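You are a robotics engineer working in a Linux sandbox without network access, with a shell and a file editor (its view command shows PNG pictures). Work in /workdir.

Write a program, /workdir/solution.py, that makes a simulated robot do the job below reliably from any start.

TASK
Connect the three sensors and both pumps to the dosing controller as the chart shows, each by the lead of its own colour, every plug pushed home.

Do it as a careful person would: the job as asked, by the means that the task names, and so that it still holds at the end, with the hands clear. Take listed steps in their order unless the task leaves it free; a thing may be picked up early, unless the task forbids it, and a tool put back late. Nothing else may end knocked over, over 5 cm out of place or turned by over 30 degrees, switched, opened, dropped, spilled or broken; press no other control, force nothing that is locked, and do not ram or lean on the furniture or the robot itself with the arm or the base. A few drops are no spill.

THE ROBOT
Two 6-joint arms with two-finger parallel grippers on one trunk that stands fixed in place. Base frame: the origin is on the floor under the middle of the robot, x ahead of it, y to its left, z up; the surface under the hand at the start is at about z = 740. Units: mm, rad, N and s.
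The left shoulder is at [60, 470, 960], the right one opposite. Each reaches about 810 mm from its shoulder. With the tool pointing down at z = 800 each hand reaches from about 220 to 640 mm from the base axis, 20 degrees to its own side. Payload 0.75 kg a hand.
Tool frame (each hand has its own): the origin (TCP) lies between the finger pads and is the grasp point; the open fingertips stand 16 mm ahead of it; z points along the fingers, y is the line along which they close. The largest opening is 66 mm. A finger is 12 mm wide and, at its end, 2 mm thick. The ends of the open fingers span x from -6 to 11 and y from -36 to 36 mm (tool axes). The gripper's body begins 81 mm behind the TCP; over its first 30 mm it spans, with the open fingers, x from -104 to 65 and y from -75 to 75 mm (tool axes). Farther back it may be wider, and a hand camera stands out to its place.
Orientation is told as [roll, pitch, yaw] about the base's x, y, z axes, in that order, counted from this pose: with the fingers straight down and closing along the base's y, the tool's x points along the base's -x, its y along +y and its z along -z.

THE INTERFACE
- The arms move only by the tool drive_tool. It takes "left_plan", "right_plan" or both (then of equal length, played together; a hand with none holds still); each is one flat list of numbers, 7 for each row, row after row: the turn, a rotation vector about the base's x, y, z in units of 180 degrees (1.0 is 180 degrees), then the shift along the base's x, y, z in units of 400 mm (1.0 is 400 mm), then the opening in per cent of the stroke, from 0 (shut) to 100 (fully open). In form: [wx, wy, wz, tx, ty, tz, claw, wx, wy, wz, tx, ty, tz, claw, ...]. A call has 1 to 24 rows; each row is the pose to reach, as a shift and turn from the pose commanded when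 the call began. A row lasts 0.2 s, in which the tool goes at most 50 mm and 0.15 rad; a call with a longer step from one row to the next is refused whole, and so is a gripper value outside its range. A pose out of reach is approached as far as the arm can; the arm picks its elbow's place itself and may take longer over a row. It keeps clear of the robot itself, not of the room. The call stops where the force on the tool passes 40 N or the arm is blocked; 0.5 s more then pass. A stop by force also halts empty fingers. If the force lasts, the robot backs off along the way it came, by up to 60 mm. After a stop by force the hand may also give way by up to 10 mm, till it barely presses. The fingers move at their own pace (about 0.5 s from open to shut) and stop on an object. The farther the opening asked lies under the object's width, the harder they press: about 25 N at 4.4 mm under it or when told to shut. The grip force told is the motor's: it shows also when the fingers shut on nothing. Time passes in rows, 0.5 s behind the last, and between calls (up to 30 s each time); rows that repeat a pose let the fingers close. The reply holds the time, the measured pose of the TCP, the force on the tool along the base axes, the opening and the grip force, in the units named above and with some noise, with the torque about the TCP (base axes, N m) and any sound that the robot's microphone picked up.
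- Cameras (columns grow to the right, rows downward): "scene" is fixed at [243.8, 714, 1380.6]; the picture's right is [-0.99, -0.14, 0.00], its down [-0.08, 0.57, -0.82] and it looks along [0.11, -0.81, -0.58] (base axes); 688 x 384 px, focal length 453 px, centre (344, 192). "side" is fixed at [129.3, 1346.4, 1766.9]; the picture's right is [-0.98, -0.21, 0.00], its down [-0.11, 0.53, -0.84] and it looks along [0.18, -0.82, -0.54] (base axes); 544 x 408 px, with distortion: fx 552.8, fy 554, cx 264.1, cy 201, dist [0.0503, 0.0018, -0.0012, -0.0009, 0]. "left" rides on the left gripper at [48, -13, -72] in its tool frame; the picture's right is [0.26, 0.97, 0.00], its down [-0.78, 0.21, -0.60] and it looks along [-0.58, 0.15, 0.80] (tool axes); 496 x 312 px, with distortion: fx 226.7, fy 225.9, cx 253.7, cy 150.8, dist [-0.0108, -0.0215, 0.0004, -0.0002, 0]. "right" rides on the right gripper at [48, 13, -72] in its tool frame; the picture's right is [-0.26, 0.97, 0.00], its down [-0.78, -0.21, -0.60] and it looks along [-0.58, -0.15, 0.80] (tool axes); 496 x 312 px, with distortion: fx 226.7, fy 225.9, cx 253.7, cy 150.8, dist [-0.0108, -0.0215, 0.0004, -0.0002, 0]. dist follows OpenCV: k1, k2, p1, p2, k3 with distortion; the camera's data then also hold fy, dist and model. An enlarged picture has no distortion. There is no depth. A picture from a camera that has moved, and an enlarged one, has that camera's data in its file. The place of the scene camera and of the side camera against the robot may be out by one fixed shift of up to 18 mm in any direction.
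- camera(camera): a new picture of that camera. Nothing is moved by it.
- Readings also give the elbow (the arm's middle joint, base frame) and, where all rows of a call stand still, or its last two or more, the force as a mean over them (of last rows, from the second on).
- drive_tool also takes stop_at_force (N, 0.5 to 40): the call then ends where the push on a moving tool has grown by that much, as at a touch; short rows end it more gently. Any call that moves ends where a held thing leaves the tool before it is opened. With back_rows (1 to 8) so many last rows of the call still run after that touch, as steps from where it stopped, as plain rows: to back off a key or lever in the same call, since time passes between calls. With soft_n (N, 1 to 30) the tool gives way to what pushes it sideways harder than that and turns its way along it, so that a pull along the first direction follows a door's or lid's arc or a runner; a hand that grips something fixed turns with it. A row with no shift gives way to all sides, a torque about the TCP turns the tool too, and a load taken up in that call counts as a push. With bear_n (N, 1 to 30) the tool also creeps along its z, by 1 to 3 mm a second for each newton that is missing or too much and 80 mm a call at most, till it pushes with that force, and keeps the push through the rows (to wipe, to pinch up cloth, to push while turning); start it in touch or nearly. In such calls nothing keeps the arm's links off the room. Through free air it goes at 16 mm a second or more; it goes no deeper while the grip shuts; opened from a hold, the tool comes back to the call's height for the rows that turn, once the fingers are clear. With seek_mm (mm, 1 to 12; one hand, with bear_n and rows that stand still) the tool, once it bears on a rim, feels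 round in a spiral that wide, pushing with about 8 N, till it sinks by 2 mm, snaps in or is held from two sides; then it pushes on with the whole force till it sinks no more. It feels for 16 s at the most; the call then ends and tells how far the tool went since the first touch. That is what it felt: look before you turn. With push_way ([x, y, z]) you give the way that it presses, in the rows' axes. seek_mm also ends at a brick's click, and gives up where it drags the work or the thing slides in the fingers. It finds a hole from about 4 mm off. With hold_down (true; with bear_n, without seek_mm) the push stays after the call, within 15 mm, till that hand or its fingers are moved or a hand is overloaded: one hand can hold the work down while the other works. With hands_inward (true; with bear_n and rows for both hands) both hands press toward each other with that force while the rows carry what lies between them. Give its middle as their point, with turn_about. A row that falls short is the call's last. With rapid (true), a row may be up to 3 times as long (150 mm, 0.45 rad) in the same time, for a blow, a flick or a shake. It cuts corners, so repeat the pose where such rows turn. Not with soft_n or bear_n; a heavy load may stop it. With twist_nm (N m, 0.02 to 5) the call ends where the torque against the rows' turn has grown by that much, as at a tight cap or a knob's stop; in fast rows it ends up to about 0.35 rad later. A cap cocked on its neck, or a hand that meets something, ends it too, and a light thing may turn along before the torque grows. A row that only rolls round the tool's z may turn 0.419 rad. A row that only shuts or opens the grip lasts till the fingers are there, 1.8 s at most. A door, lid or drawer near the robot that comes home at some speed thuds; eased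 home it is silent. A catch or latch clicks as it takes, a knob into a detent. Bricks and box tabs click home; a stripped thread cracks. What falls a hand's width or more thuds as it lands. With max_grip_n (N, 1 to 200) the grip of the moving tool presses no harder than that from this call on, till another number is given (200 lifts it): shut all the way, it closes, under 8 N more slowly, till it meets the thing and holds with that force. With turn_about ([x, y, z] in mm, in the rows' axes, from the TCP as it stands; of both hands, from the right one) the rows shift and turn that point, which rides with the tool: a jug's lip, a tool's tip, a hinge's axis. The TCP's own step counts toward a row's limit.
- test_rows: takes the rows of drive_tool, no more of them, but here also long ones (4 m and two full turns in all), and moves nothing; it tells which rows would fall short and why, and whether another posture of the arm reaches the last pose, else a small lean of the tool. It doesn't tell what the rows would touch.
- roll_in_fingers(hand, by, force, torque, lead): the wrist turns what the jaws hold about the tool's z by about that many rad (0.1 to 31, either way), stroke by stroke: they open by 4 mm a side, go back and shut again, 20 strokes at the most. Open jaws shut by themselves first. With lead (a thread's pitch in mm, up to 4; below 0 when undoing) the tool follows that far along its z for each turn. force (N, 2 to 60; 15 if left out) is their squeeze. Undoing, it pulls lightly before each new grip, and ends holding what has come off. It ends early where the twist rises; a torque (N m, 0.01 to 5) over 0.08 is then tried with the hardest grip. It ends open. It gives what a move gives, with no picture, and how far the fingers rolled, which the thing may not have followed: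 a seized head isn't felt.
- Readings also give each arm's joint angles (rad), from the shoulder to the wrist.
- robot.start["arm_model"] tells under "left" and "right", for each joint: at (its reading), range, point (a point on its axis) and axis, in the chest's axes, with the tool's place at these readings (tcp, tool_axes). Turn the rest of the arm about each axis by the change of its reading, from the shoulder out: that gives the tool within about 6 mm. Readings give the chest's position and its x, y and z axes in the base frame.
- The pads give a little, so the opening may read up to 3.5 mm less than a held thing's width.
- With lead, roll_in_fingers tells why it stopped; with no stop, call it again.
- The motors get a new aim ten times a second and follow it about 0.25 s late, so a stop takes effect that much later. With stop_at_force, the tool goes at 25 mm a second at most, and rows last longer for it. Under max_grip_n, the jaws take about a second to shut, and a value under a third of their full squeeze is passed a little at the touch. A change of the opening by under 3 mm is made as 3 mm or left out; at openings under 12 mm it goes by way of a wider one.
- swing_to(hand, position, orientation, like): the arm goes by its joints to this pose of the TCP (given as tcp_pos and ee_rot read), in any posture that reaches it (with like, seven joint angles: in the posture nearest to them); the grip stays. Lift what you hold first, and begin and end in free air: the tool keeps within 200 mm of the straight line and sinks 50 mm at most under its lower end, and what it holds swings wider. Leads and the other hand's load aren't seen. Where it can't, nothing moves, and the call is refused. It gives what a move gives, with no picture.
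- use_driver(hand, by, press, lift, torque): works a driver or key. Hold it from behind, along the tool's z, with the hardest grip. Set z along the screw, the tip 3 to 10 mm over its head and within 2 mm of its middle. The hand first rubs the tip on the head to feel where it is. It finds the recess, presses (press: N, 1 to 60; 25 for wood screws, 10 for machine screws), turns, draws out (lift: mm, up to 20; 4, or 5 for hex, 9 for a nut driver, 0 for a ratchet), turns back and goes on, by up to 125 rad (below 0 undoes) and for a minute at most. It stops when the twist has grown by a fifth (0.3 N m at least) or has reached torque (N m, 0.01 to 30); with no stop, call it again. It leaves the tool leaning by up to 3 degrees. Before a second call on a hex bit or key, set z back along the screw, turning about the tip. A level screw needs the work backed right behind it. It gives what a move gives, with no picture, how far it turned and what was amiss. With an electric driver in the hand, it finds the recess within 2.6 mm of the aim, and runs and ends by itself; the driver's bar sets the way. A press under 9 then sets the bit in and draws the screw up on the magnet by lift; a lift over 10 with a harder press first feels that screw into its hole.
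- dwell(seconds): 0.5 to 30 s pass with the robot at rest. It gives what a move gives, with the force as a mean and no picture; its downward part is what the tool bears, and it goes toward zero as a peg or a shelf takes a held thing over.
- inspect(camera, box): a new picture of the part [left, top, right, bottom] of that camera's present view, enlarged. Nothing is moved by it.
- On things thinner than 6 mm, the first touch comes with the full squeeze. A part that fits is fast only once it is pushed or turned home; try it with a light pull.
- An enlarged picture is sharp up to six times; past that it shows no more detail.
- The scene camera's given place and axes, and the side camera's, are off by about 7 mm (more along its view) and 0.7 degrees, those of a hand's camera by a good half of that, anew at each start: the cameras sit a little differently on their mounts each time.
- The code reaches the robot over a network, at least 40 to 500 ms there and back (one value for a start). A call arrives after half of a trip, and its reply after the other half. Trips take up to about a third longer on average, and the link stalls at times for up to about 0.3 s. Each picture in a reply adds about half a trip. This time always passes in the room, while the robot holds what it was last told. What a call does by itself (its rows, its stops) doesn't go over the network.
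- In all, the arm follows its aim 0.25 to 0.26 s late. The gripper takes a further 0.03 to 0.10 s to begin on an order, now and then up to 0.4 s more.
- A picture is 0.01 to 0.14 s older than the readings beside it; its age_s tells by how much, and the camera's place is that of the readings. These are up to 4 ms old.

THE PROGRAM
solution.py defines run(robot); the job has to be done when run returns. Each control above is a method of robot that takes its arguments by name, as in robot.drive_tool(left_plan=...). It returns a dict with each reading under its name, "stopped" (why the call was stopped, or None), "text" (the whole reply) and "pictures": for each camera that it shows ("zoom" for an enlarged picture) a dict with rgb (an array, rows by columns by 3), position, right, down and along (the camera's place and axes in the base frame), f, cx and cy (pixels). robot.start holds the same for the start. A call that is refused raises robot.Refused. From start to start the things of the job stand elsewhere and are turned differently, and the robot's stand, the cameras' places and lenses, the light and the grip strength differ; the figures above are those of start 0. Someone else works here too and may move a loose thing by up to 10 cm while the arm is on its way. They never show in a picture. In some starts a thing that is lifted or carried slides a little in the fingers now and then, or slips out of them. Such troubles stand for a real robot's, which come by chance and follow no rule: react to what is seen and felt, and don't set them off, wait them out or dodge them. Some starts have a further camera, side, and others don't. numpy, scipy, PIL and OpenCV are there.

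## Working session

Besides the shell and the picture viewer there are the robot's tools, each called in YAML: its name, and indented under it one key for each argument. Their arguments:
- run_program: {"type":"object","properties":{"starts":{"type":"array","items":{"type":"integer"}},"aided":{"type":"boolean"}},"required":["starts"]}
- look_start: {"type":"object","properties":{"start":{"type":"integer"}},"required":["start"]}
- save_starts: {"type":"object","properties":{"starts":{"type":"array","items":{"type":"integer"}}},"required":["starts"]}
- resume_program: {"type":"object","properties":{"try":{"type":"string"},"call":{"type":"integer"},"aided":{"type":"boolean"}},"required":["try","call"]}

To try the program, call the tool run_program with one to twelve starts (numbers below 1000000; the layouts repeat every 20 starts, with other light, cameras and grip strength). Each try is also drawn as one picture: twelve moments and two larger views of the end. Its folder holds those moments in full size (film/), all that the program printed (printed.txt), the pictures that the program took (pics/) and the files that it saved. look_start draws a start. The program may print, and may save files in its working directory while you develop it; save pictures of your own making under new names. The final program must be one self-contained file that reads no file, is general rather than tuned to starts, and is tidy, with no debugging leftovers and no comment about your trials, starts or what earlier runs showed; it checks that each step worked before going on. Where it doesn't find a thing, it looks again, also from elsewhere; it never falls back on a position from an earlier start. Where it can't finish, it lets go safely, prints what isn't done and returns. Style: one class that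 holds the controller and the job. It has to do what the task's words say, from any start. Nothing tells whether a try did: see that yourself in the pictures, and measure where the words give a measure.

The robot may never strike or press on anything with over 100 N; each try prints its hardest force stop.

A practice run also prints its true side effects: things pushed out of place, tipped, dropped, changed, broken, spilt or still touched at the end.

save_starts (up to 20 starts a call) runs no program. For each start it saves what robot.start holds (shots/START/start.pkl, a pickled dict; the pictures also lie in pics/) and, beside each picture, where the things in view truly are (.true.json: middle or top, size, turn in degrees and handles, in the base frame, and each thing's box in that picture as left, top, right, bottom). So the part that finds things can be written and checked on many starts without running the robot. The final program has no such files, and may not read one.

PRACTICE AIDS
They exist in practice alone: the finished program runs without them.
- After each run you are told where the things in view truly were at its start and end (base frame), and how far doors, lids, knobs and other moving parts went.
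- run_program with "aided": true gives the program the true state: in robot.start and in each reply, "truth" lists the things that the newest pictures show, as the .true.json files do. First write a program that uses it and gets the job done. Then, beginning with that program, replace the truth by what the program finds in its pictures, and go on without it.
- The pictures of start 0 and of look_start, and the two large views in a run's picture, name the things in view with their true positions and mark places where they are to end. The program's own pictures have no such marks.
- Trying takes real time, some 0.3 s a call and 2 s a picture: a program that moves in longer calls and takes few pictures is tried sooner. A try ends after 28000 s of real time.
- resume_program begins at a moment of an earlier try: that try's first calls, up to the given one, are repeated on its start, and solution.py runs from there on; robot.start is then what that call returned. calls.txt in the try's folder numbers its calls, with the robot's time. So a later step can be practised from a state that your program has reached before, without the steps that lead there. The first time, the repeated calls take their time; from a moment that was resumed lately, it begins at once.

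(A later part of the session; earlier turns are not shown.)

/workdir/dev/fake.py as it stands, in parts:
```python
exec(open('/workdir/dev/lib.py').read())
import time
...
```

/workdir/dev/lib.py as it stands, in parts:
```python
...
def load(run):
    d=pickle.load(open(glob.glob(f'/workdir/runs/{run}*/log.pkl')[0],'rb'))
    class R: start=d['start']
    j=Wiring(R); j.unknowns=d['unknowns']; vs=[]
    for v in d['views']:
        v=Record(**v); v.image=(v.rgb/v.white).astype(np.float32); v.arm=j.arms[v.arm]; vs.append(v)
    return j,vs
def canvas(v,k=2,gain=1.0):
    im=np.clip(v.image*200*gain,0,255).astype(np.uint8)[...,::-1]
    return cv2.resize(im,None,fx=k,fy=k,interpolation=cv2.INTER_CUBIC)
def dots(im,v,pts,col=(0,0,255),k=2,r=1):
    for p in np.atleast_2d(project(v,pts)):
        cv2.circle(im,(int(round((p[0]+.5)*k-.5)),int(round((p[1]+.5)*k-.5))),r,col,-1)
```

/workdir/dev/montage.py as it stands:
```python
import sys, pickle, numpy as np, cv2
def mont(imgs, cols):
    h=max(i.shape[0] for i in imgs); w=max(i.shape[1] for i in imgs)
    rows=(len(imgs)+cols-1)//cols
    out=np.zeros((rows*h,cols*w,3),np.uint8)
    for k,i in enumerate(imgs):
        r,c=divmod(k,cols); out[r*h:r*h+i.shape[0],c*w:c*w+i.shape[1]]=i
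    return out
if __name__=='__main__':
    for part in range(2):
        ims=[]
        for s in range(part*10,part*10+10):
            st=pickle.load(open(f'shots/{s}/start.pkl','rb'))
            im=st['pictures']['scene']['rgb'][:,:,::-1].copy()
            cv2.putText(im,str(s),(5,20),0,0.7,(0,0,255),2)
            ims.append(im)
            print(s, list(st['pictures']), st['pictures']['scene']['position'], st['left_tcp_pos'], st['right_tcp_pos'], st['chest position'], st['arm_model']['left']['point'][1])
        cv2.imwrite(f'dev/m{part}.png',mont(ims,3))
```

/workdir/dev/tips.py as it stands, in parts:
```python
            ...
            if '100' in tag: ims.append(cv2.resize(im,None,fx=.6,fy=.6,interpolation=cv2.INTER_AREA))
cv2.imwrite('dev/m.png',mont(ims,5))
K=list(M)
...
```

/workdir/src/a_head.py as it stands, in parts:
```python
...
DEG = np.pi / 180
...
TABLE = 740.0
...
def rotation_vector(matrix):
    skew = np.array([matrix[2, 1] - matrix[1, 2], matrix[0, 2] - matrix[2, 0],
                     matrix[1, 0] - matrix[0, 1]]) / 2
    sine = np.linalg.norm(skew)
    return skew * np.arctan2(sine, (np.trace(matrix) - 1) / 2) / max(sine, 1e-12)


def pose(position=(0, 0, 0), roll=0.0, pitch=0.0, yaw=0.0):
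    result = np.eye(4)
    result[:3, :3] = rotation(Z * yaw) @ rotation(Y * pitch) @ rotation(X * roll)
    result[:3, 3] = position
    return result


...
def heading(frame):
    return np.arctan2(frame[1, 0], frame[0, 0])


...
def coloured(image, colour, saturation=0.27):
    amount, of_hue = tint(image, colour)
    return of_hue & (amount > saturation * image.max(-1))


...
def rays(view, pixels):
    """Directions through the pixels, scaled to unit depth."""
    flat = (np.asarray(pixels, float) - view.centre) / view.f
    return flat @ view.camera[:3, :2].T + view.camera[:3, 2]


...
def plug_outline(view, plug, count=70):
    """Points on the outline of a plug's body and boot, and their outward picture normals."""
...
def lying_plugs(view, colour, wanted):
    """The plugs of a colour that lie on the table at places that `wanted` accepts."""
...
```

```bash
cd /workdir && sed -n 341,650p src/c_job.py; cat dev/debug.py; cat dev/lib.py dev/build.sh dev/sum.py
```

```text
    def tug_goal(self, arm, plug, tool, length):
        """Where to take a cord that is gripped this far from its plug, without straining its other end."""
        def openness(place):
            return min(place[0] - STAND_FRONT, -carried(inverse(self.row()), place)[0], 100)

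        start, points, choices = plug.pose[:3, 3], hand_points(30), [(np.inf, None)]
        anchors = [carried(self.socket(key), -X * 40) for key in self.plugged if key[0] == plug.colour]
        for shift in grid(range(-210, 211, 30), range(-210, 211, 30), (0,)):
            goal = pose(shift) @ tool
            way = (goal[:3, 3] - start) * [1, 1, 0]
            distance = np.linalg.norm(way)
            drawn = distance - length
            if drawn < 90 and all(np.linalg.norm(goal[:3, 3] - anchor) < CORD_LENGTH - length for anchor in anchors):
                gain = openness(start + way / max(distance, 1) * max(drawn, 25)) + min(drawn, 60) / 2
                choices.append((self.strain(arm, raised(goal, 8), points) * 3 + np.linalg.norm(shift) / 20 - gain, goal))
        cost, goal = cheapest(choices)
        if cost == np.inf:
            raise RuntimeError("there is no room to draw the cord")
        return goal

    # ------------------------------------------------------------ putting a plug in

    def sight_socket(self, arm, key):
        """Looks at the held plug and its socket together; gives the socket's pose as the arm knows it."""
        view = self.look_at(arm, carried(arm.held, X * 4), 2.7)
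        self.sight_rings(view, learn=False)
        self.measure_held(arm, key[0], view)
        return self.true_tool(arm, view.joints) @ inverse(view.tool) @ self.socket(key)

    def tip_of(self, arm, target):
        """Where the tip of the held plug is in the frame of the socket that it is to go into."""
        return carried(inverse(target.socket) @ self.true_tool(arm) @ arm.held, X * (HALF_LENGTH + PIN[target.colour]))

    def holding(self, arm, target, tip):
        """The tool's pose that puts the tip of the held plug at this place in the socket's frame."""
        return self.seated(target.socket @ pose(tip), target.colour, target.roll, 0) @ inverse(arm.held)

    def press(self, arm, target, tip, force, guided):
        """Goes toward a place and presses along the pin; tells whether the plug clicked.

        Each joint is led ahead by what it will yield to the force and, when the hole guides
        the pin, by the friction that it meets on the straight way in.
        """
        tool = self.holding(arm, target, tip)
        start = self.joints_for(arm, pose(-3 * target.socket[:3, 0]) @ tool) if guided else arm.joints
        command, _ = self.command_for(arm, self.joints_for(arm, tool), start)
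        point = arm.held @ pose(X * (HALF_LENGTH + PIN[target.colour]))
        levers = jacobian(lambda joints: forward(arm, joints) @ point, arm.joints)[:3]
        command += levers.T @ target.socket[:3, 0] * force / self.STIFFNESS
        path = self.path_between(arm, arm.command, command, 2.5)[-12:]
        self.drive(arm, path + path[-1:])
        if self.reply[arm.name + "_grip_width"] < 11:
            raise RuntimeError("the plug has slipped out")
        return "snap" in self.reply["text"] or "click" in self.reply["text"]

    def push_home(self, arm, target, aim):
        """Feels the pin into its hole and pushes it on to the end; tells whether it got there."""
        home, stalls, tip = PIN[target.colour], 0, self.tip_of(arm, target)
        for _ in range(16):
            depth, off = tip[0], tip[1:] - aim
            if depth < 1.2:
                push = (3.5 + 2 * stalls, *(aim - 0.5 * off * bool(stalls))), 0, False
            elif depth < 3.5 and stalls % 2 and np.linalg.norm(off) > 0.7:
                push = (depth + 2, *(aim - 0.5 * off)), 3, False
            elif depth < home - 5.5:
                push = (depth + 3, *aim), 6 + 4 * stalls, True
            else:
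                push = (depth + 1.5, *aim), 13 + 4 * stalls, True
            clicked = self.press(arm, target, *push)
            tip = self.tip_of(arm, target)
            if clicked:
                self.press(arm, target, (tip[0] + 1, *aim), 12, True)
                return True
            stalls = 0 if tip[0] - depth > 2.5 else stalls + (tip[0] - depth < 1)
            if stalls > 1 and tip[0] > home - 0.3:
                return True
            if stalls > (2 if tip[0] < 1.2 else 3) or np.linalg.norm(tip[1:] - aim) > 4:
                return False
        return False

    def insert(self, arm, key, roll):
        """Brings the held plug to a socket and pushes it home."""
        target = Record(socket=self.socket(key), colour=key[0], roll=roll)
        self.travel(arm, self.holding(arm, target, (-42, 0, 30)), 20)
        self.sight_rings(self.look_at(arm, (0, 0, 15), 1.4))
        target.socket = self.socket(key)
        self.move(arm, self.holding(arm, target, (-26, 0, 3)), 15)
        for aim in np.array([(0, 0.3), (0, 0.3), (0, 0.3), (0.8, 1.0), (-0.8, -0.6)]):
            for depth in (-17, -8):
                self.move(arm, self.holding(arm, target, (depth, *aim)))
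            held = arm.held
            target.socket = self.sight_socket(arm, key)
            if np.linalg.norm(change_between(held, arm.held) * [1, 1, 1, 30, 30, 30]) > 3.5:
                if self.best_roll(arm, key, arm.held)[0] == np.inf:
                    raise RuntimeError("the plug has turned too far in the fingers")
                continue
            self.move(arm, self.holding(arm, target, (-2.5, *aim)))
            home = self.push_home(arm, target, aim)
            self.ease_off(arm)
            if home:
                return
            self.move(arm, self.holding(arm, target, (-10, *self.tip_of(arm, target)[1:])), 4)
        raise RuntimeError("the plug does not go in")

    def ease_off(self, arm):
        """Takes the push off the arm, where it stands."""
        self.drive(arm, self.path_between(arm, arm.command, arm.joints + arm.lag[:, 0], 8.0)[-20:])

    def release(self, arm):
        """Opens the fingers and draws them straight back."""
        self.set_opening(arm, 30)
        arm.held = None
        clear = self.true_tool(arm) @ pose(-Z * 30)
        self.move(arm, self.stepped_back(arm, clear, clear[2, 3] + 25), 15, via=[clear])

    def connect(self, plan):
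        arm, key = plan.arm, plan.key
        self.pick(plan)
        cost, roll = self.best_roll(arm, key, arm.held)
        if cost > 10:
            self.lay_down(arm, key)
            return
        self.insert(arm, key, roll)
        self.plugged[key] = roll
        self.release(arm)
        gap = self.gap_seen(arm, key)
        if gap is not None:
            self.put_right(key, gap)

    # ------------------------------------------------------------ making sure that a plug is home

    def gap_seen(self, arm, key):
        """How far a plug stands out of its socket: infinite if the socket is empty, None if unclear."""
        view = self.look_at(arm, carried(inverse(self.true_tool(arm)) @ self.socket(key), -X * 8), 2.2)
        ring = self.sight_rings(view).get(key, 0)
        home = self.seated(self.socket(key), key[0], self.plugged[key], PIN[key[0]])
        fits = [(*fit_plug(view, key[0], home @ pose(-X * back, roll=roll), (3, 0.5, 0.5, 0.2, 0.02, 0.02)), back)
                for back in (0, 5, 10) for roll in (0, 0.5, -0.5)]
        plug, quality, _ = max(fits, key=lambda fit: fit[1] - fit[2] / 100)
        if ring and quality > 0.45:
            return -(inverse(home) @ plug)[0, 3]
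        return np.inf if ring > 40 else None

    def put_right(self, key, gap):
        """Pushes a plug on that stands out of its socket, or notes that it has come out."""
        if gap == np.inf:
            del self.plugged[key]
        elif gap > GAP_ALLOWED:
            self.push_again(key, gap)

    def push_again(self, key, gap):
        """Takes hold of a plug in its socket and pushes it home."""
        grips = [(arm, inverse(grip_on_plug(0, tilt, 0))) for arm in self.arms.values() for tilt in (22, 12, 32)]
        cost, roll, arm, held = cheapest([(*self.best_roll(arm, key, held), arm, held) for arm, held in grips])
        if cost == np.inf:
            raise RuntimeError("the plug can't be reached")
        depth = PIN[key[0]] - gap

        def above(height):
            return self.seated(self.socket(key), key[0], roll, depth) @ inverse(held) @ pose(-Z * height)

        arm.opening = 28
        self.travel(arm, above(48))
        self.sight_rings(self.look_at(arm, (0, 0, 50), 1.6))
        self.lower(arm, above)
        width = self.set_opening(arm, 0)
        if width < 11:
            del self.plugged[key]
        elif width < 14.8:
            arm.held, self.plugged[key] = held, roll
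            target = Record(socket=self.socket(key), colour=key[0], roll=roll)
            target.socket = target.socket @ pose(self.tip_of(arm, target) - X * depth)
            self.push_home(arm, target, np.zeros(2))
            self.ease_off(arm)
        self.release(arm)

    def check(self, key):
        """Looks at a plug, from other sides if need be, and puts it right; tells whether it was home."""
        for turn in (0, 40, -40):
            arm = self.go_to_see(self.socket(key)[:3, 3], 165,
                                 [(abs(aside) / 20 + abs(tilt - 22) / 10, arm, tilt, turn + aside)
                                  for arm in self.arms.values() for tilt in (22, 32, 12) for aside in (0, 20, -20)])
            gap = self.gap_seen(arm, key) if arm else None
            if gap is not None:
                self.put_right(key, gap)
                return gap <= GAP_ALLOWED
        self.push_again(key, 2.0)
        return key in self.plugged

    # ------------------------------------------------------------ putting a plug aside

    def clutter(self, place):
        """The share of the table round a plug's pose that leads covered when it was last seen."""
        points = carried(place, grid(range(-24, 29, 4), range(-24, 25, 4), (-4,)))
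        shares = np.full(len(points), 0.1)
        for view in self.table_views[::-1]:
            seen = self.in_clear_view(view, points)
            shares[seen] = sampled(view.cords, project(view, points)[None])[0][seen]
        return shares.mean()

    def lay_down(self, arm, key):
        """Lays the held plug on a free place from which it can be taken to its socket."""
        grip = grip_on_plug(0, 22, 0)
        taker = min(self.arms.values(), key=lambda other: self.best_roll(other, key, inverse(grip))[0])
        points, choices = hand_points(30), []
        for back, along, yaw in grid((100, 130, 160, 200, 240), range(-150, 151, 30), range(-90, 91, 30)):
            place = self.socket(key) @ pose((-back, along, 7 - SOCKET_HEIGHT), yaw=yaw * DEG)
            cost = self.strain(arm, place @ inverse(arm.held), points) + self.strain(taker, place @ grip, points)
            if cost < np.inf:
                choices.append((cost + 30 * self.clutter(place) + (back + abs(along) + abs(yaw)) / 150, place))
        if not choices:
            raise RuntimeError("there is no place to lay the plug down")
        place = cheapest(choices)[1]
        tool = place @ inverse(arm.held)
        self.travel(arm, raised(tool, 55), 20)
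        self.move(arm, raised(tool, 12), 15)
        self.move(arm, raised(tool, 1), 6)
        self.release(arm)
        self.expect_plug(key[0], place)

    def expect_plug(self, colour, place):
        self.loose.append(Record(colour=colour, pose=place, quality=0.8, fresh=False, crowding=0, shift=0, opening=28))

    def put_back(self, arm, key):
        """Draws the held plug away from the sockets and lays it down."""
        tool = self.true_tool(arm)
        back = 20 * self.row()[:3, 0] * (carried(inverse(self.row()), tool[:3, 3])[0] > -70)
        self.move(arm, self.stepped_back(arm, pose(-back) @ tool, 815), 10, via=[pose(-back) @ tool])
        self.lay_down(arm, key)

    def let_go(self, key):
        """After a step that failed: puts down whatever a hand holds, and lifts the hand clear."""
        self.unsettle()
        for arm in self.arms.values():
            if arm.held is not None and key not in self.plugged:
                if self.reply[arm.name + "_grip_width"] > 11 and self.attempt(self.put_back, arm, key):
                    continue
                if arm.held is not None:
                    place = self.true_tool(arm) @ arm.held
                    self.expect_plug(key[0], pose((*place[:2, 3], TABLE + 7), yaw=heading(place)))
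            if arm.opening == 0 or self.true_tool(arm)[2, 3] < TABLE + 65:
                self.attempt(self.release, arm)

    # ------------------------------------------------------------ the job

    def attempt(self, step, *arguments):
        """Runs a step; gives False, and prints why, if it goes wrong."""
        try:
            return step(*arguments) is not False
        except (RuntimeError, ValueError, self.robot.Refused) as trouble:
            print(f"{step.__name__.replace('_', ' ')}: {trouble}")
            return False

    def prepare(self):
        for arm, colours in (("left", ("blue", "yellow", "green")), ("right", ("purple", "red"))):
            self.calibrate(self.arms[arm])
            self.search(colours, thorough=False)

    def next_plug(self):
        """Connects one more plug, or at least brings one to a better place."""
        plan = self.choose()
        if plan.arm is None or self.snags[plan.plug.colour] > 1:
            self.setbacks[plan.plug.colour] += 0.5
            worked = self.attempt(self.tug, plan.plug)
        else:
            worked = self.attempt(self.connect, plan)
            self.failed_grips[plan.key, plan.arm.name, plan.tilt] += 2 * (not worked)
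        if not worked:
            self.setbacks[plan.plug.colour] += 1
            self.let_go(plan.key)

    def check_all(self):
        """Looks at every plug; gives those that were not home."""
        side = 1 if self.arms["left"].working else -1
        doubtful = []
        for key in sorted(self.plugged, key=lambda key: -side * SOCKETS[key]):
            if not self.attempt(self.check, key):
                doubtful.append(key)
                self.let_go(key)
        return doubtful

    def work(self):
        """Connects the plugs and looks them over, until all are home; gives those that are not."""
        steps, doubtful = 0, []
        for _ in range(5):
            while len(self.plugged) < len(SOCKETS) and steps < 40 and self.vain_searches < 3:
                steps += 1
                self.attempt(self.next_plug)
            doubtful = self.check_all()
            if not doubtful:
                break
        return [key for key in SOCKETS if key not in self.plugged or key in doubtful]

    def run(self):
        ready = any(self.attempt(self.prepare) for _ in range(3))
        left = self.work() if ready else list(SOCKETS)
        for arm in self.arms.values():
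            self.attempt(self.park, arm)
        for colour, end in left:
            print(f"not done: the {colour} lead is not home in the {DEVICE[colour] if end == 'device' else end}")
        if not left:
            print("all ten plugs are home")


def run(robot):
    Wiring(robot).run()


# ================================================================ development hooks
import pickle, time, copy, traceback, os
np.set_printoptions(suppress=True, precision=1, linewidth=200)
LOG = []; DRIVES = []; STATES = {}; _T0 = time.time(); _OUT = open("dbg.txt", "w")
def dbg(*a):
    print(*a, file=_OUT, flush=True)
def _wrap(name, after=None, before=None):
    if not hasattr(Wiring, name): return
    old = getattr(Wiring, name)
    def new(self, *a, **k):
        if before: before(self, *a, **k)
        try: r = old(self, *a, **k)
        except RuntimeError as e:
            if not hasattr(e, "told"): e.told = 1; dbg(f"XX c{self.robot._n} t{self.reply['t']} {name}: {e}")
            raise
        if after: after(self, r, *a, **k)
        return r
    new.__name__ = name; setattr(Wiring, name, new)
def _look(self, view, arm, box=None):
    view.n = len(LOG); view.t = self.reply.get("t"); view.call = self.robot._n; view.truth = self.reply.get("truth")
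    view.unknowns = self.unknowns.copy(); view.held = arm.held; view.kind = traceback.extract_stack()[-3].name
    if view.kind == "look_at": view.kind = traceback.extract_stack()[-4].name
    LOG.append(view)
_wrap("look", _look)
def _key(k): return k[0][:2] + k[1][0]
def _rings(self, seen, view, **k):
    d = change_between(self.true_tool(view.arm, view.joints), view.tool); view.seen = seen; view.unknowns = self.unknowns.copy()
    dbg(f"  rings v{view.n}", {_key(k): v for k, v in seen.items()}, "local", d[:3], d[3:] / DEG, "row", self.unknowns[36:39], round(self.unknowns[39] / DEG, 2))
_wrap("sight_rings", _rings)
def _move(self, r, arm, tool, *a, **k):
    d = change_between(tool, self.true_tool(arm))
    dbg(f"    move {arm.name} c{self.robot._n} t{self.reply['t']} to", tool[:3, 3], "err", d[:3], d[3:] / DEG, "F", self.reply[arm.name + "_ft_force"], "via" * bool(k.get("via") or len(a) > 1 and a[1]))
_wrap("move", _move)
def _drive(self, r, arm, path, **k):
    DRIVES.append(dict(call=self.robot._n, arm=arm.name, joints=arm.joints.copy(), command=arm.command.copy(), lag=arm.lag.copy(), options=k, reply={a: b for a, b in self.reply.items() if a != 'pictures'}))
    extra = [l for l in self.reply["text"].split("\n") if not l.startswith(("t:", "left", "right", "chest", "stops so far"))]
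    if extra: dbg(f"  !! c{self.robot._n} t{self.reply['t']}", extra)
_wrap("drive", _drive)
def _plug(p): return f"{p.colour[:2]}({p.pose[0,3]:.0f},{p.pose[1,3]:.0f},{p.pose[2,3]:.0f} h{heading(p.pose)/DEG:.0f} q{p.quality:.2f} c{p.crowding:.1f}{'*' * p.fresh})"
_wrap("note_plugs", lambda s, r, v: dbg(f"  table v{v.n}", *map(_plug, s.loose)))
_wrap("calibrate_mount", lambda s, r, arm, v: dbg("mount", arm.name, r, s.unknowns[arm.slots][12:15]))
_wrap("calibrate", lambda s, r, arm: dbg("calibrated", arm.name, s.unknowns[arm.slots][:12] / DEG, s.unknowns[arm.slots][12:15]))
_wrap("choose", lambda s, p: dbg(f"PLAN c{s.robot._n} t{s.reply['t']}", _key(p.key), p.arm and p.arm.name, _plug(p.plug), p.arm and f"lean {p.lean} tilt {p.tilt} cost {p.cost:.1f}"), lambda s: snap(s))
_wrap("close_look", lambda s, r, arm, p: (setattr(LOG[-1], "plug", p.pose), dbg(f"  close v{LOG[-1].n}", _plug(p), p.shift, p.opening)))
_wrap("set_opening", lambda s, w, arm, o: dbg(f"  jaws {o} -> {w}", s.reply[arm.name + "_grasp_force"]))
_FIT = []; _fit_plug = fit_plug
def fit_plug(*a, **k):
    r = _fit_plug(*a, **k); _FIT.append(r); return r
def _held(s, r, arm, colour, v):
    d = inverse(v.held) @ arm.held; v.plug = v.tool @ arm.held; v.colour = colour
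    dbg(f"  held v{v.n} q{max(f[1] for f in _FIT):.2f} n{len(_FIT)} change", d[:3, 3], rotation_vector(d[:3, :3]) / DEG)
_wrap("measure_held", _held, lambda *a: _FIT.clear())
_wrap("push_home", lambda s, r, *a: dbg("  PUSH", r), lambda s, arm, target, aim: dbg("  push from", s.tip_of(arm, target), "aim", aim))
_wrap("press", lambda s, r, arm, target, tip, force, guided: dbg(f"   press c{s.robot._n} f{force:.0f}{'g' * guided} want", np.array(tip), "tip", s.tip_of(arm, target), "F", s.reply[arm.name + "_ft_force"]))
_wrap("insert", None, lambda s, arm, key, roll: (snap(s), dbg(f" INSERT c{s.robot._n}", _key(key), "roll", roll)))
def _home(s, r, arm, key):
    v = LOG[-1]; p, q = max(_FIT, key=lambda f: f[1]); v.plug = p; d = inverse(s.seated(s.socket(key), key[0], s.plugged[key], PIN[key[0]])) @ p
    dbg(f" HOME v{v.n}", _key(key), r if r is None else round(r, 1), f"q{q:.2f} ring {getattr(v, 'seen', {}).get(key)}", d[:3, 3], rotation_vector(d[:3, :3]) / DEG)
_wrap("gap_seen", _home, lambda *a: _FIT.clear())
for _n in ("pick", "connect", "go_round", "let_go", "prepare", "check", "next_plug", "release", "put_back"): _wrap(_n)
_wrap("lay_down", None, lambda s, arm, key: dbg(f" LAY c{s.robot._n}", _key(key)))
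_wrap("push_again", None, lambda s, key, gap: dbg(f" AGAIN c{s.robot._n}", _key(key), round(gap, 1)))
_wrap("tug", None, lambda s, p: dbg(f" TUG c{s.robot._n}", _plug(p)))
_wrap("tug_goal", lambda s, g, arm, p, tool, length: dbg("  tug", arm.name, tool[:3, 3], "to", g[:3, 3], "length", length))
_wrap("check_all", None, lambda s: (snap(s), dbg(f"CHECK c{s.robot._n} t{s.reply['t']}")))
def snap(j):
    d = {k: v for k, v in vars(j).items() if k not in ("robot", "prepare")}
    d["reply"] = {k: v for k, v in j.reply.items() if k != "pictures"}
    d["table_views"] = [Record(**{**vars(v), "image": np.zeros(v.image.shape[:2] + (0,)), "cords": v.cords.astype(np.uint8)}) for v in j.table_views]
    import zlib; STATES[j.robot._n] = zlib.compress(pickle.dumps(d))
def restore(robot, run, call):
    import glob, zlib
    states, start = pickle.load(open(glob.glob(f"/workdir/runs/{run}*/states.pkl")[0], "rb"))
    class Proxy:
        def __getattr__(self, k): return getattr(robot, k)
    p = Proxy(); p.start = start
    j = Wiring(p); vars(j).update(pickle.loads(zlib.decompress(states[call]))); return j
def save(job):
    out = []
    for v in LOG:
        d = dict(vars(v)); d["rgb"] = np.clip(v.image * v.arm.white + 0.5, 0, 255).astype(np.uint8); d["white"] = v.arm.white; d["arm"] = v.arm.name; del d["image"]; d.pop("cords", 0); out.append(d)
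    pickle.dump(dict(views=out, start={k: v for k, v in job.robot.start.items()}, unknowns=job.unknowns, drives=DRIVES), open("log.pkl", "wb"))
    pickle.dump((STATES, job.robot.start), open("states.pkl", "wb"))
    dbg("END plugged", len(job.plugged), "setbacks", dict(+job.setbacks), "calls", job.robot._n, "t", job.reply["t"], "wall", round(time.time() - _T0), "cpu", round(time.process_time()))
RESUME = None
def run(robot):
    job = restore(robot, *RESUME) if RESUME else Wiring(robot)
    if RESUME: job.prepare = lambda: None
    try: job.run()
    except Exception: dbg(traceback.format_exc()); raise
    finally: vars(job).pop("prepare", 0); save(job)
import pickle, sys, glob, numpy as np, cv2
sys.path.insert(0,'/workdir/dev')
from montage import mont
exec(open('/workdir/src/a_head.py').read()+open('/workdir/src/b_core.py').read()+open('/workdir/src/c_job.py').read())
np.set_printoptions(suppress=True, precision=2, linewidth=200)
def load(run):
    d=pickle.load(open(glob.glob(f'/workdir/runs/{run}*/log.pkl')[0],'rb'))
    class R: start=d['start']
    j=Wiring(R); j.unknowns=d['unknowns']; vs=[]
    for v in d['views']:
        v=Record(**v); v.image=(v.rgb/v.white).astype(np.float32); v.arm=j.arms[v.arm]; vs.append(v)
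    return j,vs
def canvas(v,k=2,gain=1.0):
    im=np.clip(v.image*200*gain,0,255).astype(np.uint8)[...,::-1]
    return cv2.resize(im,None,fx=k,fy=k,interpolation=cv2.INTER_CUBIC)
def dots(im,v,pts,col=(0,0,255),k=2,r=1):
    for p in np.atleast_2d(project(v,pts)):
        cv2.circle(im,(int(round((p[0]+.5)*k-.5)),int(round((p[1]+.5)*k-.5))),r,col,-1)
#!/bin/bash
cd /workdir; cat src/a_head.py > solution.py; printf '\n\n' >> solution.py; cat src/b_core.py src/c_job.py >> solution.py
if [ "$1" != final ]; then cat dev/debug.py >> solution.py; fi
if [ -n "$2" ]; then echo "RESUME = ('$1', $2)" >> solution.py; fi
python3 -m py_compile solution.py
import sys,glob,re
for d in sorted(glob.glob(f'/workdir/runs/{sys.argv[1]}*')):
    print('=====',d.split('/')[-1]); out=[]; presses=0
    for l in open(d+'/dbg.txt'):
        l=l.rstrip()
        if l.startswith('   press'): presses+=1
        m=re.match(r'PLAN c(\d+) t(\S+) (\w+) (\w+) (\w+)\((.*?),(.*?),(\S+) h(\S+) q(\S+) c(\S+)\) (.*)',l)
        if m: out.append(f"\nc{m[1]} {m[3]} {m[4][0]} ({m[6]},{m[7]} h{m[9]} c{m[11][:-1]}) "+m[12].replace('lean ','l').replace(' tilt ',' t').replace(' cost ',' $')); presses=0
        elif l.startswith('  PUSH'): out.append(f" P{presses}{'+' if 'True' in l else '-'}"); presses=0
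        elif l.startswith(' HOME'): w=l.split(); out.append(f" {w[2] if chk else 'gap'}={w[3]}" if (chk:=any('CHECK' in o for o in out[-30:])) or 1 else '')
        elif l.startswith('CHECK'): out.append('\n'+l)
        elif l.startswith(('XX',' LAY',' TUG',' AGAIN','  tug')): out.append(' ['+l.strip()[:110]+']')
        elif l.startswith('  !!') and 'snap' not in l[:40] or 'stopped' in l and l.startswith('  !!'): out.append(' [!'+('40N' if '40 N' in l else l[4:110])+']')
        elif l.startswith(('END','Trace','  File','mount left False','mount right False')) or 'Error' in l: out.append('\n'+l)
    print(''.join(out))
```

```bash
cd /workdir && python3 dev/sum.py 014
```

```text
===== 014_start1

c33 red r (458,96 h72 c0.0) l-24 t32 $6.8 [XX c41 t50.8 pick: the fingers hold 15.2 mm, not a plug]
c46 grc l (499,170 h-124 c0.0) l16 t22 $2.9 P9+ gap=-0.4
c78 grd l (540,143 h-94 c0.0) l24 t12 $6.6 [XX c86 t114.0 pick: the fingers hold 15.4 mm, not a plug]
c90 yed l (430,217 h-108 c0.2) l0 t22 $0.0 P8+ gap=-0.1
c121 yec l (388,231 h-108 c0.0) l0 t22 $0.4 P9+ gap=-0.2
c152 grd l (538,248 h-25 c0.0) l8 t22 $0.8 P9+ gap=-0.1
c184 blc l (303,216 h-103 c0.0) l0 t22 $0.3 P8+ gap=-0.2
c215 pud r (409,-4 h71 c0.2) l0 t22 $0.9 P8+ gap=-0.6
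c247 bld l (342,207 h-96 c0.4) l0 t22 $1.2 [XX c249 t320.5 close_look: the plug is no longer where it was]
c254 rec l (422,111 h72 c0.0) l-8 t22 $4.0 [!40N] P7- [!40N] [!40N] P8+ gap=0.4
c300 puc l (369,5 h72 c0.0) l-16 t22 $5.8 [!40N] P9+ gap=-0.1
c336 red r (460,98 h77 c0.0) l-24 t32 $8.8 [XX c344 t452.6 pick: the fingers hold 15.4 mm, not a plug]
c348 red r (461,97 h79 c0.0) l-24 t32 $10.7 [XX c358 t470.6 pick: the fingers hold 15.4 mm, not a plug]
c363 bld l (343,207 h-95 c0.4) l0 t32 $2.5 [LAY c373 bld]
c380 bld l (469,427 h-109 c0.0) l0 t32 $1.7 [XX c382 t511.6 close_look: the plug is no longer where it was]
c384 bld l (468,428 h-109 c0.0) l0 t12 $1.9 [XX c386 t516.2 close_look: the plug is no longer where it was]
c390 bld l (468,427 h-109 c0.0) l0 t22 $2.4 [XX c392 t523.2 close_look: the plug is no longer where it was]
c394 bld l (468,427 h-109 c0.0) l0 t32 $3.7 [!40N] P8- [!40N] P8- P9- P10- [!40N] P9- [XX c481 t625.9 insert: the plug does not go in] [LAY c482 bld]
c493 red l (460,100 h83 c0.0) l-8 t12 $11.8 [TUG c493 re(460,100,746 h83 q1.00 c0.0*)] [tug left [450.5  45.5 755.9] to [360.5  15.5 755.9] length 56]
c511 red r (379,77 h102 c0.0) l-8 t22 $2.4 P6+ gap=-0.2
c543 bld l (420,428 h36 c0.5) l0 t12 $2.8 [XX c550 t744.4 pick: something is in the way of the fingers]
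c554 bld l (425,426 h41 c0.8) l0 t22 $4.3 [XX c556 t752.8 close_look: the plug is no longer where it was]
c558 bld l (425,426 h41 c0.8) l0 t12 $4.7 P1- P5- P5- P5- [XX c614 t822.3 insert: the plug does not go in] [LAY c615 bld]
c622 bld l (482,428 h24 c0.4) l8 t32 $5.8 [XX c624 t839.2 close_look: the plug is no longer where it was]
c626 bld l (482,427 h24 c0.4) l8 t22 $6.6 [!40N] P9- P11- P9- [!40N] P9- [!40N] P9- [XX c716 t941.4 insert: the plug does not go in] [LAY c717 bld]
c726 bld l (474,472 h-62 c0.0) l0 t32 $7.7 P6+ gap=0.6
CHECK c755 t993.0 bld=-0.1 yed=0.2 grd=-0.1 blc=-0.0 yec=-0.0 grc=-0.3 puc=0.2 rec=0.6 pud=-0.5 red=-0.2
END plugged 10 setbacks {'red': 3.5, 'green': 1, 'blue': 10} calls 777 t 1017.5 wall 2032 cpu 44
===== 014_start13

c35 rec r (397,-123 h68 c0.0) l0 t22 $0.6 P7+ gap=-0.8
c64 red r (429,-142 h70 c0.0) l-24 t12 $5.9 [XX c71 t100.6 pick: the fingers hold 15.1 mm, not a plug]
c76 yec r (294,-76 h-59 c0.0) l0 t22 $0.5 P9+ gap=-0.6
c108 pud r (319,-240 h120 c0.0) l0 t22 $0.5 P8+ gap=-0.7
c139 puc r (286,-253 h103 c0.0) l0 t22 $0.3 P8+ gap=-0.5
c171 yed l (341,-66 h-95 c0.0) l0 t22 $0.7 P8+ gap=-0.0
c201 grd l (421,10 h-115 c0.0) l24 t12 $6.8 P8+ gap=-0.2
c231 bld l (224,-107 h-124 c0.0) l0 t32 $1.4 P7+ gap=0.8
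c263 red r (431,-141 h71 c0.0) l-32 t12 $12.9 [XX c266 t396.5 close_look: the plug is no longer where it was]
c270 red r (431,-141 h71 c0.8) l-24 t12 $12.0 [! c280 t416.7 ['heard: pop']] P8+ gap=-0.3
c304 blc N (171,-75 h-114 c0.0) None [TUG c304 bl(171,-75,746 h-114 q0.73 c0.0*)] [tug right [228.9  28.5 754.5] to [348.9  28.5 754.5] length 120]
c322 blc r (249,-48 h-154 c0.0) l0 t22 $0.9 P9+ gap=-0.5
c357 grc l (386,30 h-113 c0.1) l16 t32 $8.3 P8+ gap=-0.1
CHECK c385 t592.3 bld=0.0 yed=0.1 grd=-0.0 blc=-0.4 yec=-0.1 grc=-0.3 puc=inf rec=-0.4 pud=-0.4 red=-0.3
c408 puc r (434,-178 h59 c0.0) l-16 t22 $6.2 [XX c410 t625.6 close_look: the plug is no longer where it was]
c414 puc r (433,-176 h51 c0.0) l-24 t32 $7.9 [XX c416 t636.3 close_look: the plug is no longer where it was]
c418 puc r (433,-176 h51 c0.0) l-24 t32 $9.9 [XX c420 t645.8 close_look: the plug is no longer where it was]
c422 puc r (432,-176 h52 c0.0) l-24 t32 $12.0 [XX c424 t655.1 close_look: the plug is no longer where it was]
c426 puc r (432,-176 h52 c0.0) l-24 t32 $13.9 [XX c428 t664.4 close_look: the plug is no longer where it was]
c430 puc r (432,-176 h52 c0.0) l-24 t32 $15.8 P6+ puc=-0.1
CHECK c457 t706.8 red=-0.3 pud=-0.3 rec=2.3 [AGAIN c463 rec 2.3] P3+ puc=-0.3 grc=-0.2 yec=-0.1 blc=-0.2 grd=0.2 yed=0.4 bld=0.1
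END plugged 10 setbacks {'red': 2, 'blue': 0.5, 'purple': 5} calls 492 t 753.5 wall 1377 cpu 31
===== 014_start16

c33 rec r (400,-154 h65 c0.0) l0 t22 $0.9 P7+ gap=-0.6
c62 red r (441,-169 h30 c0.0) l-8 t22 $1.2 P6+ gap=-0.6
c91 yed l (394,3 h-86 c0.0) l0 t22 $0.4 P7+ gap=-0.5
c120 yec l (356,3 h-97 c0.0) l0 t22 $0.4 P8+ gap=-0.5
c150 grc l (384,146 h-105 c0.0) l8 t22 $1.2 P9+ gap=-0.4
c181 grd l (426,132 h-105 c0.0) l24 t22 $7.7 P8+ gap=-0.3
c212 bld l (239,119 h-115 c0.0) l0 t22 $0.5 P7+ gap=-0.1
c243 pud r (292,10 h71 c0.0) l0 t22 $0.4 P7+ gap=-0.6
c272 puc r (254,20 h75 c0.0) l16 t22 $2.2 P8+ gap=-0.8
c304 blc l (217,155 h-108 c0.0) l-8 t22 $1.8 P8+ gap=-0.3
CHECK c333 t472.9 bld=-0.1 yed=-0.2 grd=-0.3 blc=-0.2 yec=-0.4 grc=-0.3 puc=-0.6 rec=-0.4 pud=-0.3 red=-0.6
END plugged 10 setbacks {} calls 355 t 501.0 wall 922 cpu 21
===== 014_start6

c33 red r (405,12 h60 c0.0) l0 t22 $0.3 P7+ gap=-0.6
c63 rec r (367,28 h60 c0.0) l0 t22 $1.0 P6+ gap=-0.6
c95 grc l (457,60 h-103 c0.0) l16 t22 $2.4 P9+ gap=-0.1
c127 bld l (457,208 h-93 c0.1) l8 t22 $0.9 P6+ gap=0.1
c156 blc l (418,216 h-93 c0.0) l0 t22 $0.3 [XX c158 t196.2 close_look: the plug is no longer where it was]
c162 yed l (361,119 h-69 c0.0) l-8 t22 $0.8 P7+ gap=-0.3
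c192 yec l (323,104 h-71 c0.0) l-8 t22 $0.9 P8+ gap=0.2
c224 blc l (418,216 h-93 c0.0) l0 t32 $1.0 [XX c226 t281.7 close_look: the plug is no longer where it was]
c230 pud r (373,-92 h54 c0.0) l8 t22 $1.6 P8+ gap=-0.6
c261 puc r (340,-65 h55 c0.0) l0 t22 $3.0 P7+ gap=-0.3
c291 grd l (502,278 h-105 c0.0) l24 t-12 $18.7 [XX c299 t375.2 pick: the fingers hold 15.6 mm, not a plug]
c303 grd l (507,279 h-103 c0.0) l32 t-12 $22.4 [XX c311 t389.7 pick: the fingers hold 15.5 mm, not a plug]
c315 blc l (418,216 h-92 c0.0) l0 t12 $1.9 [LAY c325 blc]
c334 grd l (508,278 h-103 c0.0) l32 t-12 $24.4 [TUG c334 gr(508,278,746 h-103 q0.84 c0.0*)] [XX c336 t425.0 tug: the cord can't be gripped]
c338 blc l (413,147 h-44 c1.4) l0 t12 $1.9 P7+ gap=-0.3
c369 grd l (508,278 h-103 c0.0) l32 t-12 $24.4 [XX c377 t473.6 pick: the fingers hold 15.0 mm, not a plug]
c381 grd l (510,278 h-102 c0.0) l32 t-12 $26.3 [LAY c391 grd]
c399 grd l (377,317 h86 c0.1) l0 t22 $0.3 P7+ gap=0.4
CHECK c426 t537.7 bld=0.0 yed=0.5 grd=-0.1 blc=-0.2 yec=0.2 grc=-0.1 puc=-0.5 rec=-0.2 pud=-0.4 red=-0.1
END plugged 10 setbacks {'blue': 2, 'green': 4.5} calls 448 t 562.4 wall 1206 cpu 31
```

```bash
cd /workdir && cat > dev/t20.py <<'E'
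exec(open('/workdir/dev/lib.py').read())
ims=[]
for run,calls in (('014_start1',(249,382,556)),('014_start6',(158,226)),('014_start13',(266,410,416,428))):
    j,vs=load(run)
    for v in vs:
        if v.kind=='close_look' and v.call in calls:
            im=canvas(v,1); cv2.putText(im,f'{run} c{v.call} v{v.n}',(5,15),0,0.5,(0,0,255)); ims.append(im); print(run,v.call,v.n,v.image.shape)
cv2.imwrite('dev/m.png',mont(ims,3))
E
python3 dev/t20.py
```

```text
014_start1 249 55 (312, 496, 3)
014_start1 382 79 (312, 496, 3)
014_start1 556 105 (312, 496, 3)
014_start6 158 39 (312, 496, 3)
014_start6 226 53 (312, 496, 3)
014_start13 266 60 (312, 496, 3)
014_start13 410 93 (312, 496, 3)
014_start13 416 95 (312, 496, 3)
014_start13 428 101 (312, 496, 3)
```

View /workdir/dev/m.png

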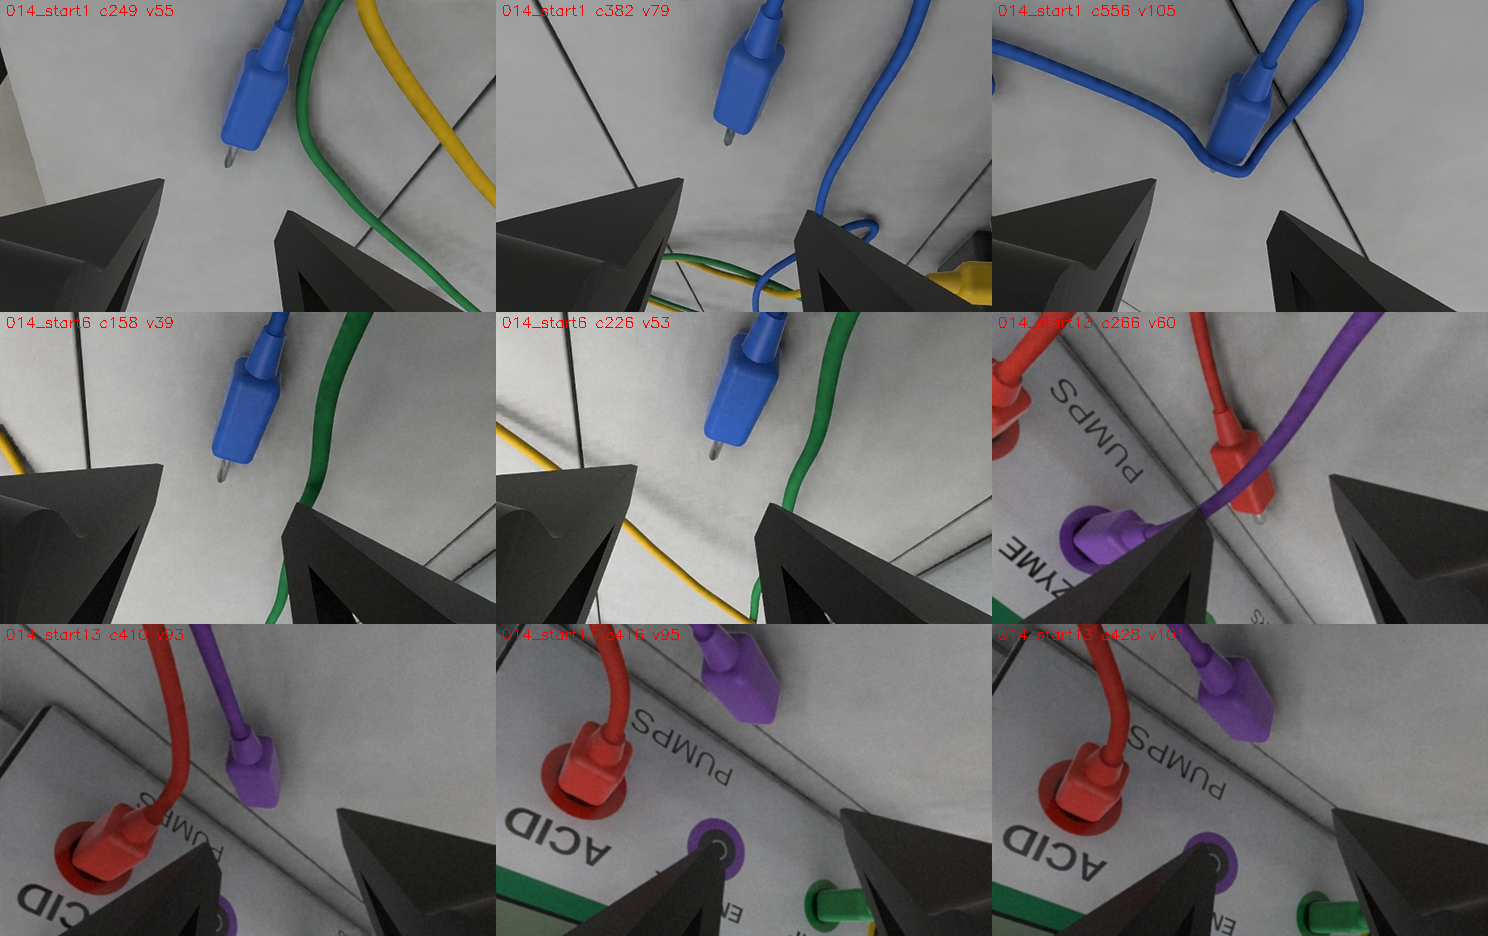

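```bash
cd /workdir && cat > dev/t21.py <<'E'
exec(open('/workdir/dev/lib.py').read())
for run,calls,cols in (('014_start1',(249,382,556),['blue']*3),('014_start6',(158,226),['blue']*2),('014_start13',(266,410,416,428),['red','purple','purple','purple'])):
    j,vs=load(run)
    for c,colour in zip(calls,cols):
        view=[v for v in vs if v.kind=='close_look' and v.call==c][0]
        mask = coloured(view.image, colour, 0.3)
        thickness = cv2.distanceTransform(mask.astype(np.uint8), cv2.DIST_L2, 5)
        rows, columns = np.nonzero((thickness >= cv2.dilate(thickness, np.ones((5, 5)))) & (thickness > 2))
        directions = rays(view, np.c_[columns, rows])
        depths = (TABLE + 7 - view.camera[2, 3]) / np.minimum(directions[:, 2], -0.05)
        places = view.camera[:3, 3] + directions * depths[:, None]
        radii = (thickness[rows, columns] - 0.5) * depths / view.f
        print(run,c,[(np.round(places[i]),round(radii[i],1)) for i in np.argsort(-radii)[:3]])
        for p in lying_plugs(view,colour,lambda p:True): print('    ',p.pose[:3,3],heading(p.pose)/DEG,p.quality, rotation_vector(pose(yaw=-heading(p.pose))[:3,:3]@p.pose[:3,:3])/DEG)
E
python3 dev/t21.py
```

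```text
014_start1 249 [(array([344., 212., 747.]), np.float64(7.5)), (array([343., 208., 747.]), np.float64(7.5)), (array([344., 214., 747.]), np.float64(7.5))]
     [343.36 205.75 745.1 ] 84.17619299765065 0.7246376811594203 [-1.11  1.6   0.02]
014_start1 382 [(array([469., 429., 747.]), np.float64(7.4)), (array([471., 434., 747.]), np.float64(7.4)), (array([469., 430., 747.]), np.float64(7.4))]
     [468.07 426.03 745.38] 72.27180269340921 0.5217391304347826 [-4.91 -0.18 -0.01]
014_start1 556 [(array([421., 424., 747.]), np.float64(7.8)), (array([420., 424., 747.]), np.float64(7.7)), (array([420., 423., 747.]), np.float64(7.7))]
     [425.09 426.82 747.6 ] -139.58896452844317 0.5441176470588235 [ 4.08 -5.31  0.19]
014_start6 158 [(array([419., 221., 747.]), np.float64(7.2)), (array([419., 220., 747.]), np.float64(7.2)), (array([419., 214., 747.]), np.float64(7.2))]
     [419.31 214.39 745.39] 87.45521121971942 0.6811594202898551 [-5.17  0.08  0.  ]
014_start6 226 [(array([420., 216., 747.]), np.float64(7.3)), (array([419., 206., 747.]), np.float64(7.3)), (array([420., 217., 747.]), np.float64(7.3))]
     [419.35 214.49 746.3 ] 87.3812721790108 0.7536231884057971 [-0.49  0.86  0.  ]
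014_start13 266 [(array([ 538., -207.,  747.]), np.float64(13.4)), (array([ 426., -151.,  747.]), np.float64(6.1)), (array([ 429., -150.,  747.]), np.float64(6.0))]
     [ 431.09 -140.36  745.67] -109.08231014729957 0.5714285714285714 [ 1.52 -0.54  0.01]
014_start13 410 [(array([ 434., -178.,  747.]), np.float64(7.3)), (array([ 437., -173.,  747.]), np.float64(6.7)), (array([ 439., -171.,  747.]), np.float64(6.6))]
014_start13 416 [(array([ 434., -179.,  747.]), np.float64(8.9)), (array([ 435., -177.,  747.]), np.float64(8.8)), (array([ 436., -173.,  747.]), np.float64(8.5))]
014_start13 428 [(array([ 435., -178.,  747.]), np.float64(8.8)), (array([ 435., -176.,  747.]), np.float64(8.7)), (array([ 436., -174.,  747.]), np.float64(8.6))]
```

```bash
cd /workdir && cat > dev/t22.py <<'E'
exec(open('/workdir/dev/lib.py').read())
_f=fit_plug; FITS=[]
def fit_plug(view,colour,guess,spread,plug=None):
    r=_f(view,colour,guess,spread,plug); FITS.append((guess,r)); return r
ims=[]
for run,calls,cols in (('014_start1',(249,382,556),['blue']*3),('014_start6',(158,226),['blue']*2),('014_start13',(266,410,416,428),['red','purple','purple','purple'])):
    j,vs=load(run)
    for c,colour in zip(calls,cols):
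        view=[v for v in vs if v.kind=='close_look' and v.call==c][0]
        FITS.clear(); lying_plugs(view,colour,lambda p:True)
        print(run,c); im=canvas(view,1)
        for k,(g,(p,q)) in enumerate(FITS):
            print('   ',g[:3,3],round(heading(g)/DEG),'->',p[:3,3],round(heading(p)/DEG),round(q,2))
            dots(im,view,plug_outline(view,p)[0],[(0,255,255),(255,255,255),(0,0,0),(0,255,0)][k%4],1,1)
        ims.append(im)
cv2.imwrite('dev/m.png',mont(ims,3))
E
python3 dev/t22.py
```

```text
014_start1 249
    [343.72 206.04 747.  ] -90 -> [343.31 206.2  745.8 ] -96 0.67
    [343.72 209.04 747.  ] 90 -> [343.36 205.75 745.1 ] 84 0.72
    [342.45 203.93 747.  ] 90 -> [343.86 205.31 744.42] 85 0.67
    [342.45 203.93 747.  ] -90 -> [343.31 206.18 745.77] -96 0.67
014_start1 382
    [468.3  426.18 747.  ] -105 -> [468.46 426.8  746.82] -109 0.52
    [468.3  426.18 747.  ] 75 -> [468.07 426.03 745.38] 72 0.52
014_start1 556
    [423.08 426.42 747.  ] -135 -> [425.09 426.82 747.6 ] -140 0.54
    [425.2  428.54 747.  ] 45 -> [426.14 426.98 749.93] 38 0.52
    [427.22 431.28 747.  ] 45 -> [426.22 427.1  749.77] 38 0.53
    [428.63 429.87 747.  ] -135 -> [425.1  426.84 747.64] -140 0.53
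014_start6 158
    [419.31 215.24 747.  ] -90 -> [418.93 214.95 746.37] -92 0.68
    [419.31 215.24 747.  ] 90 -> [419.31 214.39 745.39] 87 0.68
    [418.72 212.15 747.  ] 90 -> [419.32 214.3  745.3 ] 87 0.7
    [418.72 212.15 747.  ] -90 -> [418.93 214.91 746.32] -92 0.68
014_start6 226
    [419.63 216.47 747.  ] -90 -> [419.3  214.31 746.29] -92 0.63
    [419.63 216.47 747.  ] 90 -> [419.35 214.49 746.3 ] 87 0.75
014_start13 266
    [ 532.3  -205.46  747.  ] 165 -> [ 533.95 -205.75  747.49] 161 0.21
    [ 420.81 -154.18  747.  ] 30 -> [ 419.43 -156.97  746.95] 34 0.16
    [ 429.5 -145.9  747. ] -105 -> [ 431.09 -140.36  745.67] -109 0.57
    [ 431.74 -135.47  747.  ] 75 -> [ 431.16 -140.36  745.61] 71 0.83
    [ 434.89 -126.44  747.  ] -150 -> [ 436.79 -126.04  747.32] -159 0.25
014_start13 410
    [ 434.25 -177.72  747.  ] 60 -> [ 433.   -176.8   746.93] 58 0.36
    [ 437.25 -172.53  747.  ] -120 -> [ 435.77 -173.56  748.13] -129 0.32
014_start13 416
    [ 435.15 -176.68  747.  ] 60 -> [ 431.67 -177.88  748.89] 65 0.3
    [ 436.65 -174.09  747.  ] -120 -> [ 433.65 -173.59  748.83] -116 0.35
014_start13 428
    [ 434.78 -177.77  747.  ] 75 -> [ 431.37 -178.76  749.26] 66 0.31
    [ 437.78 -172.57  747.  ] -120 -> [ 434.21 -173.24  748.83] -113 0.35
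```

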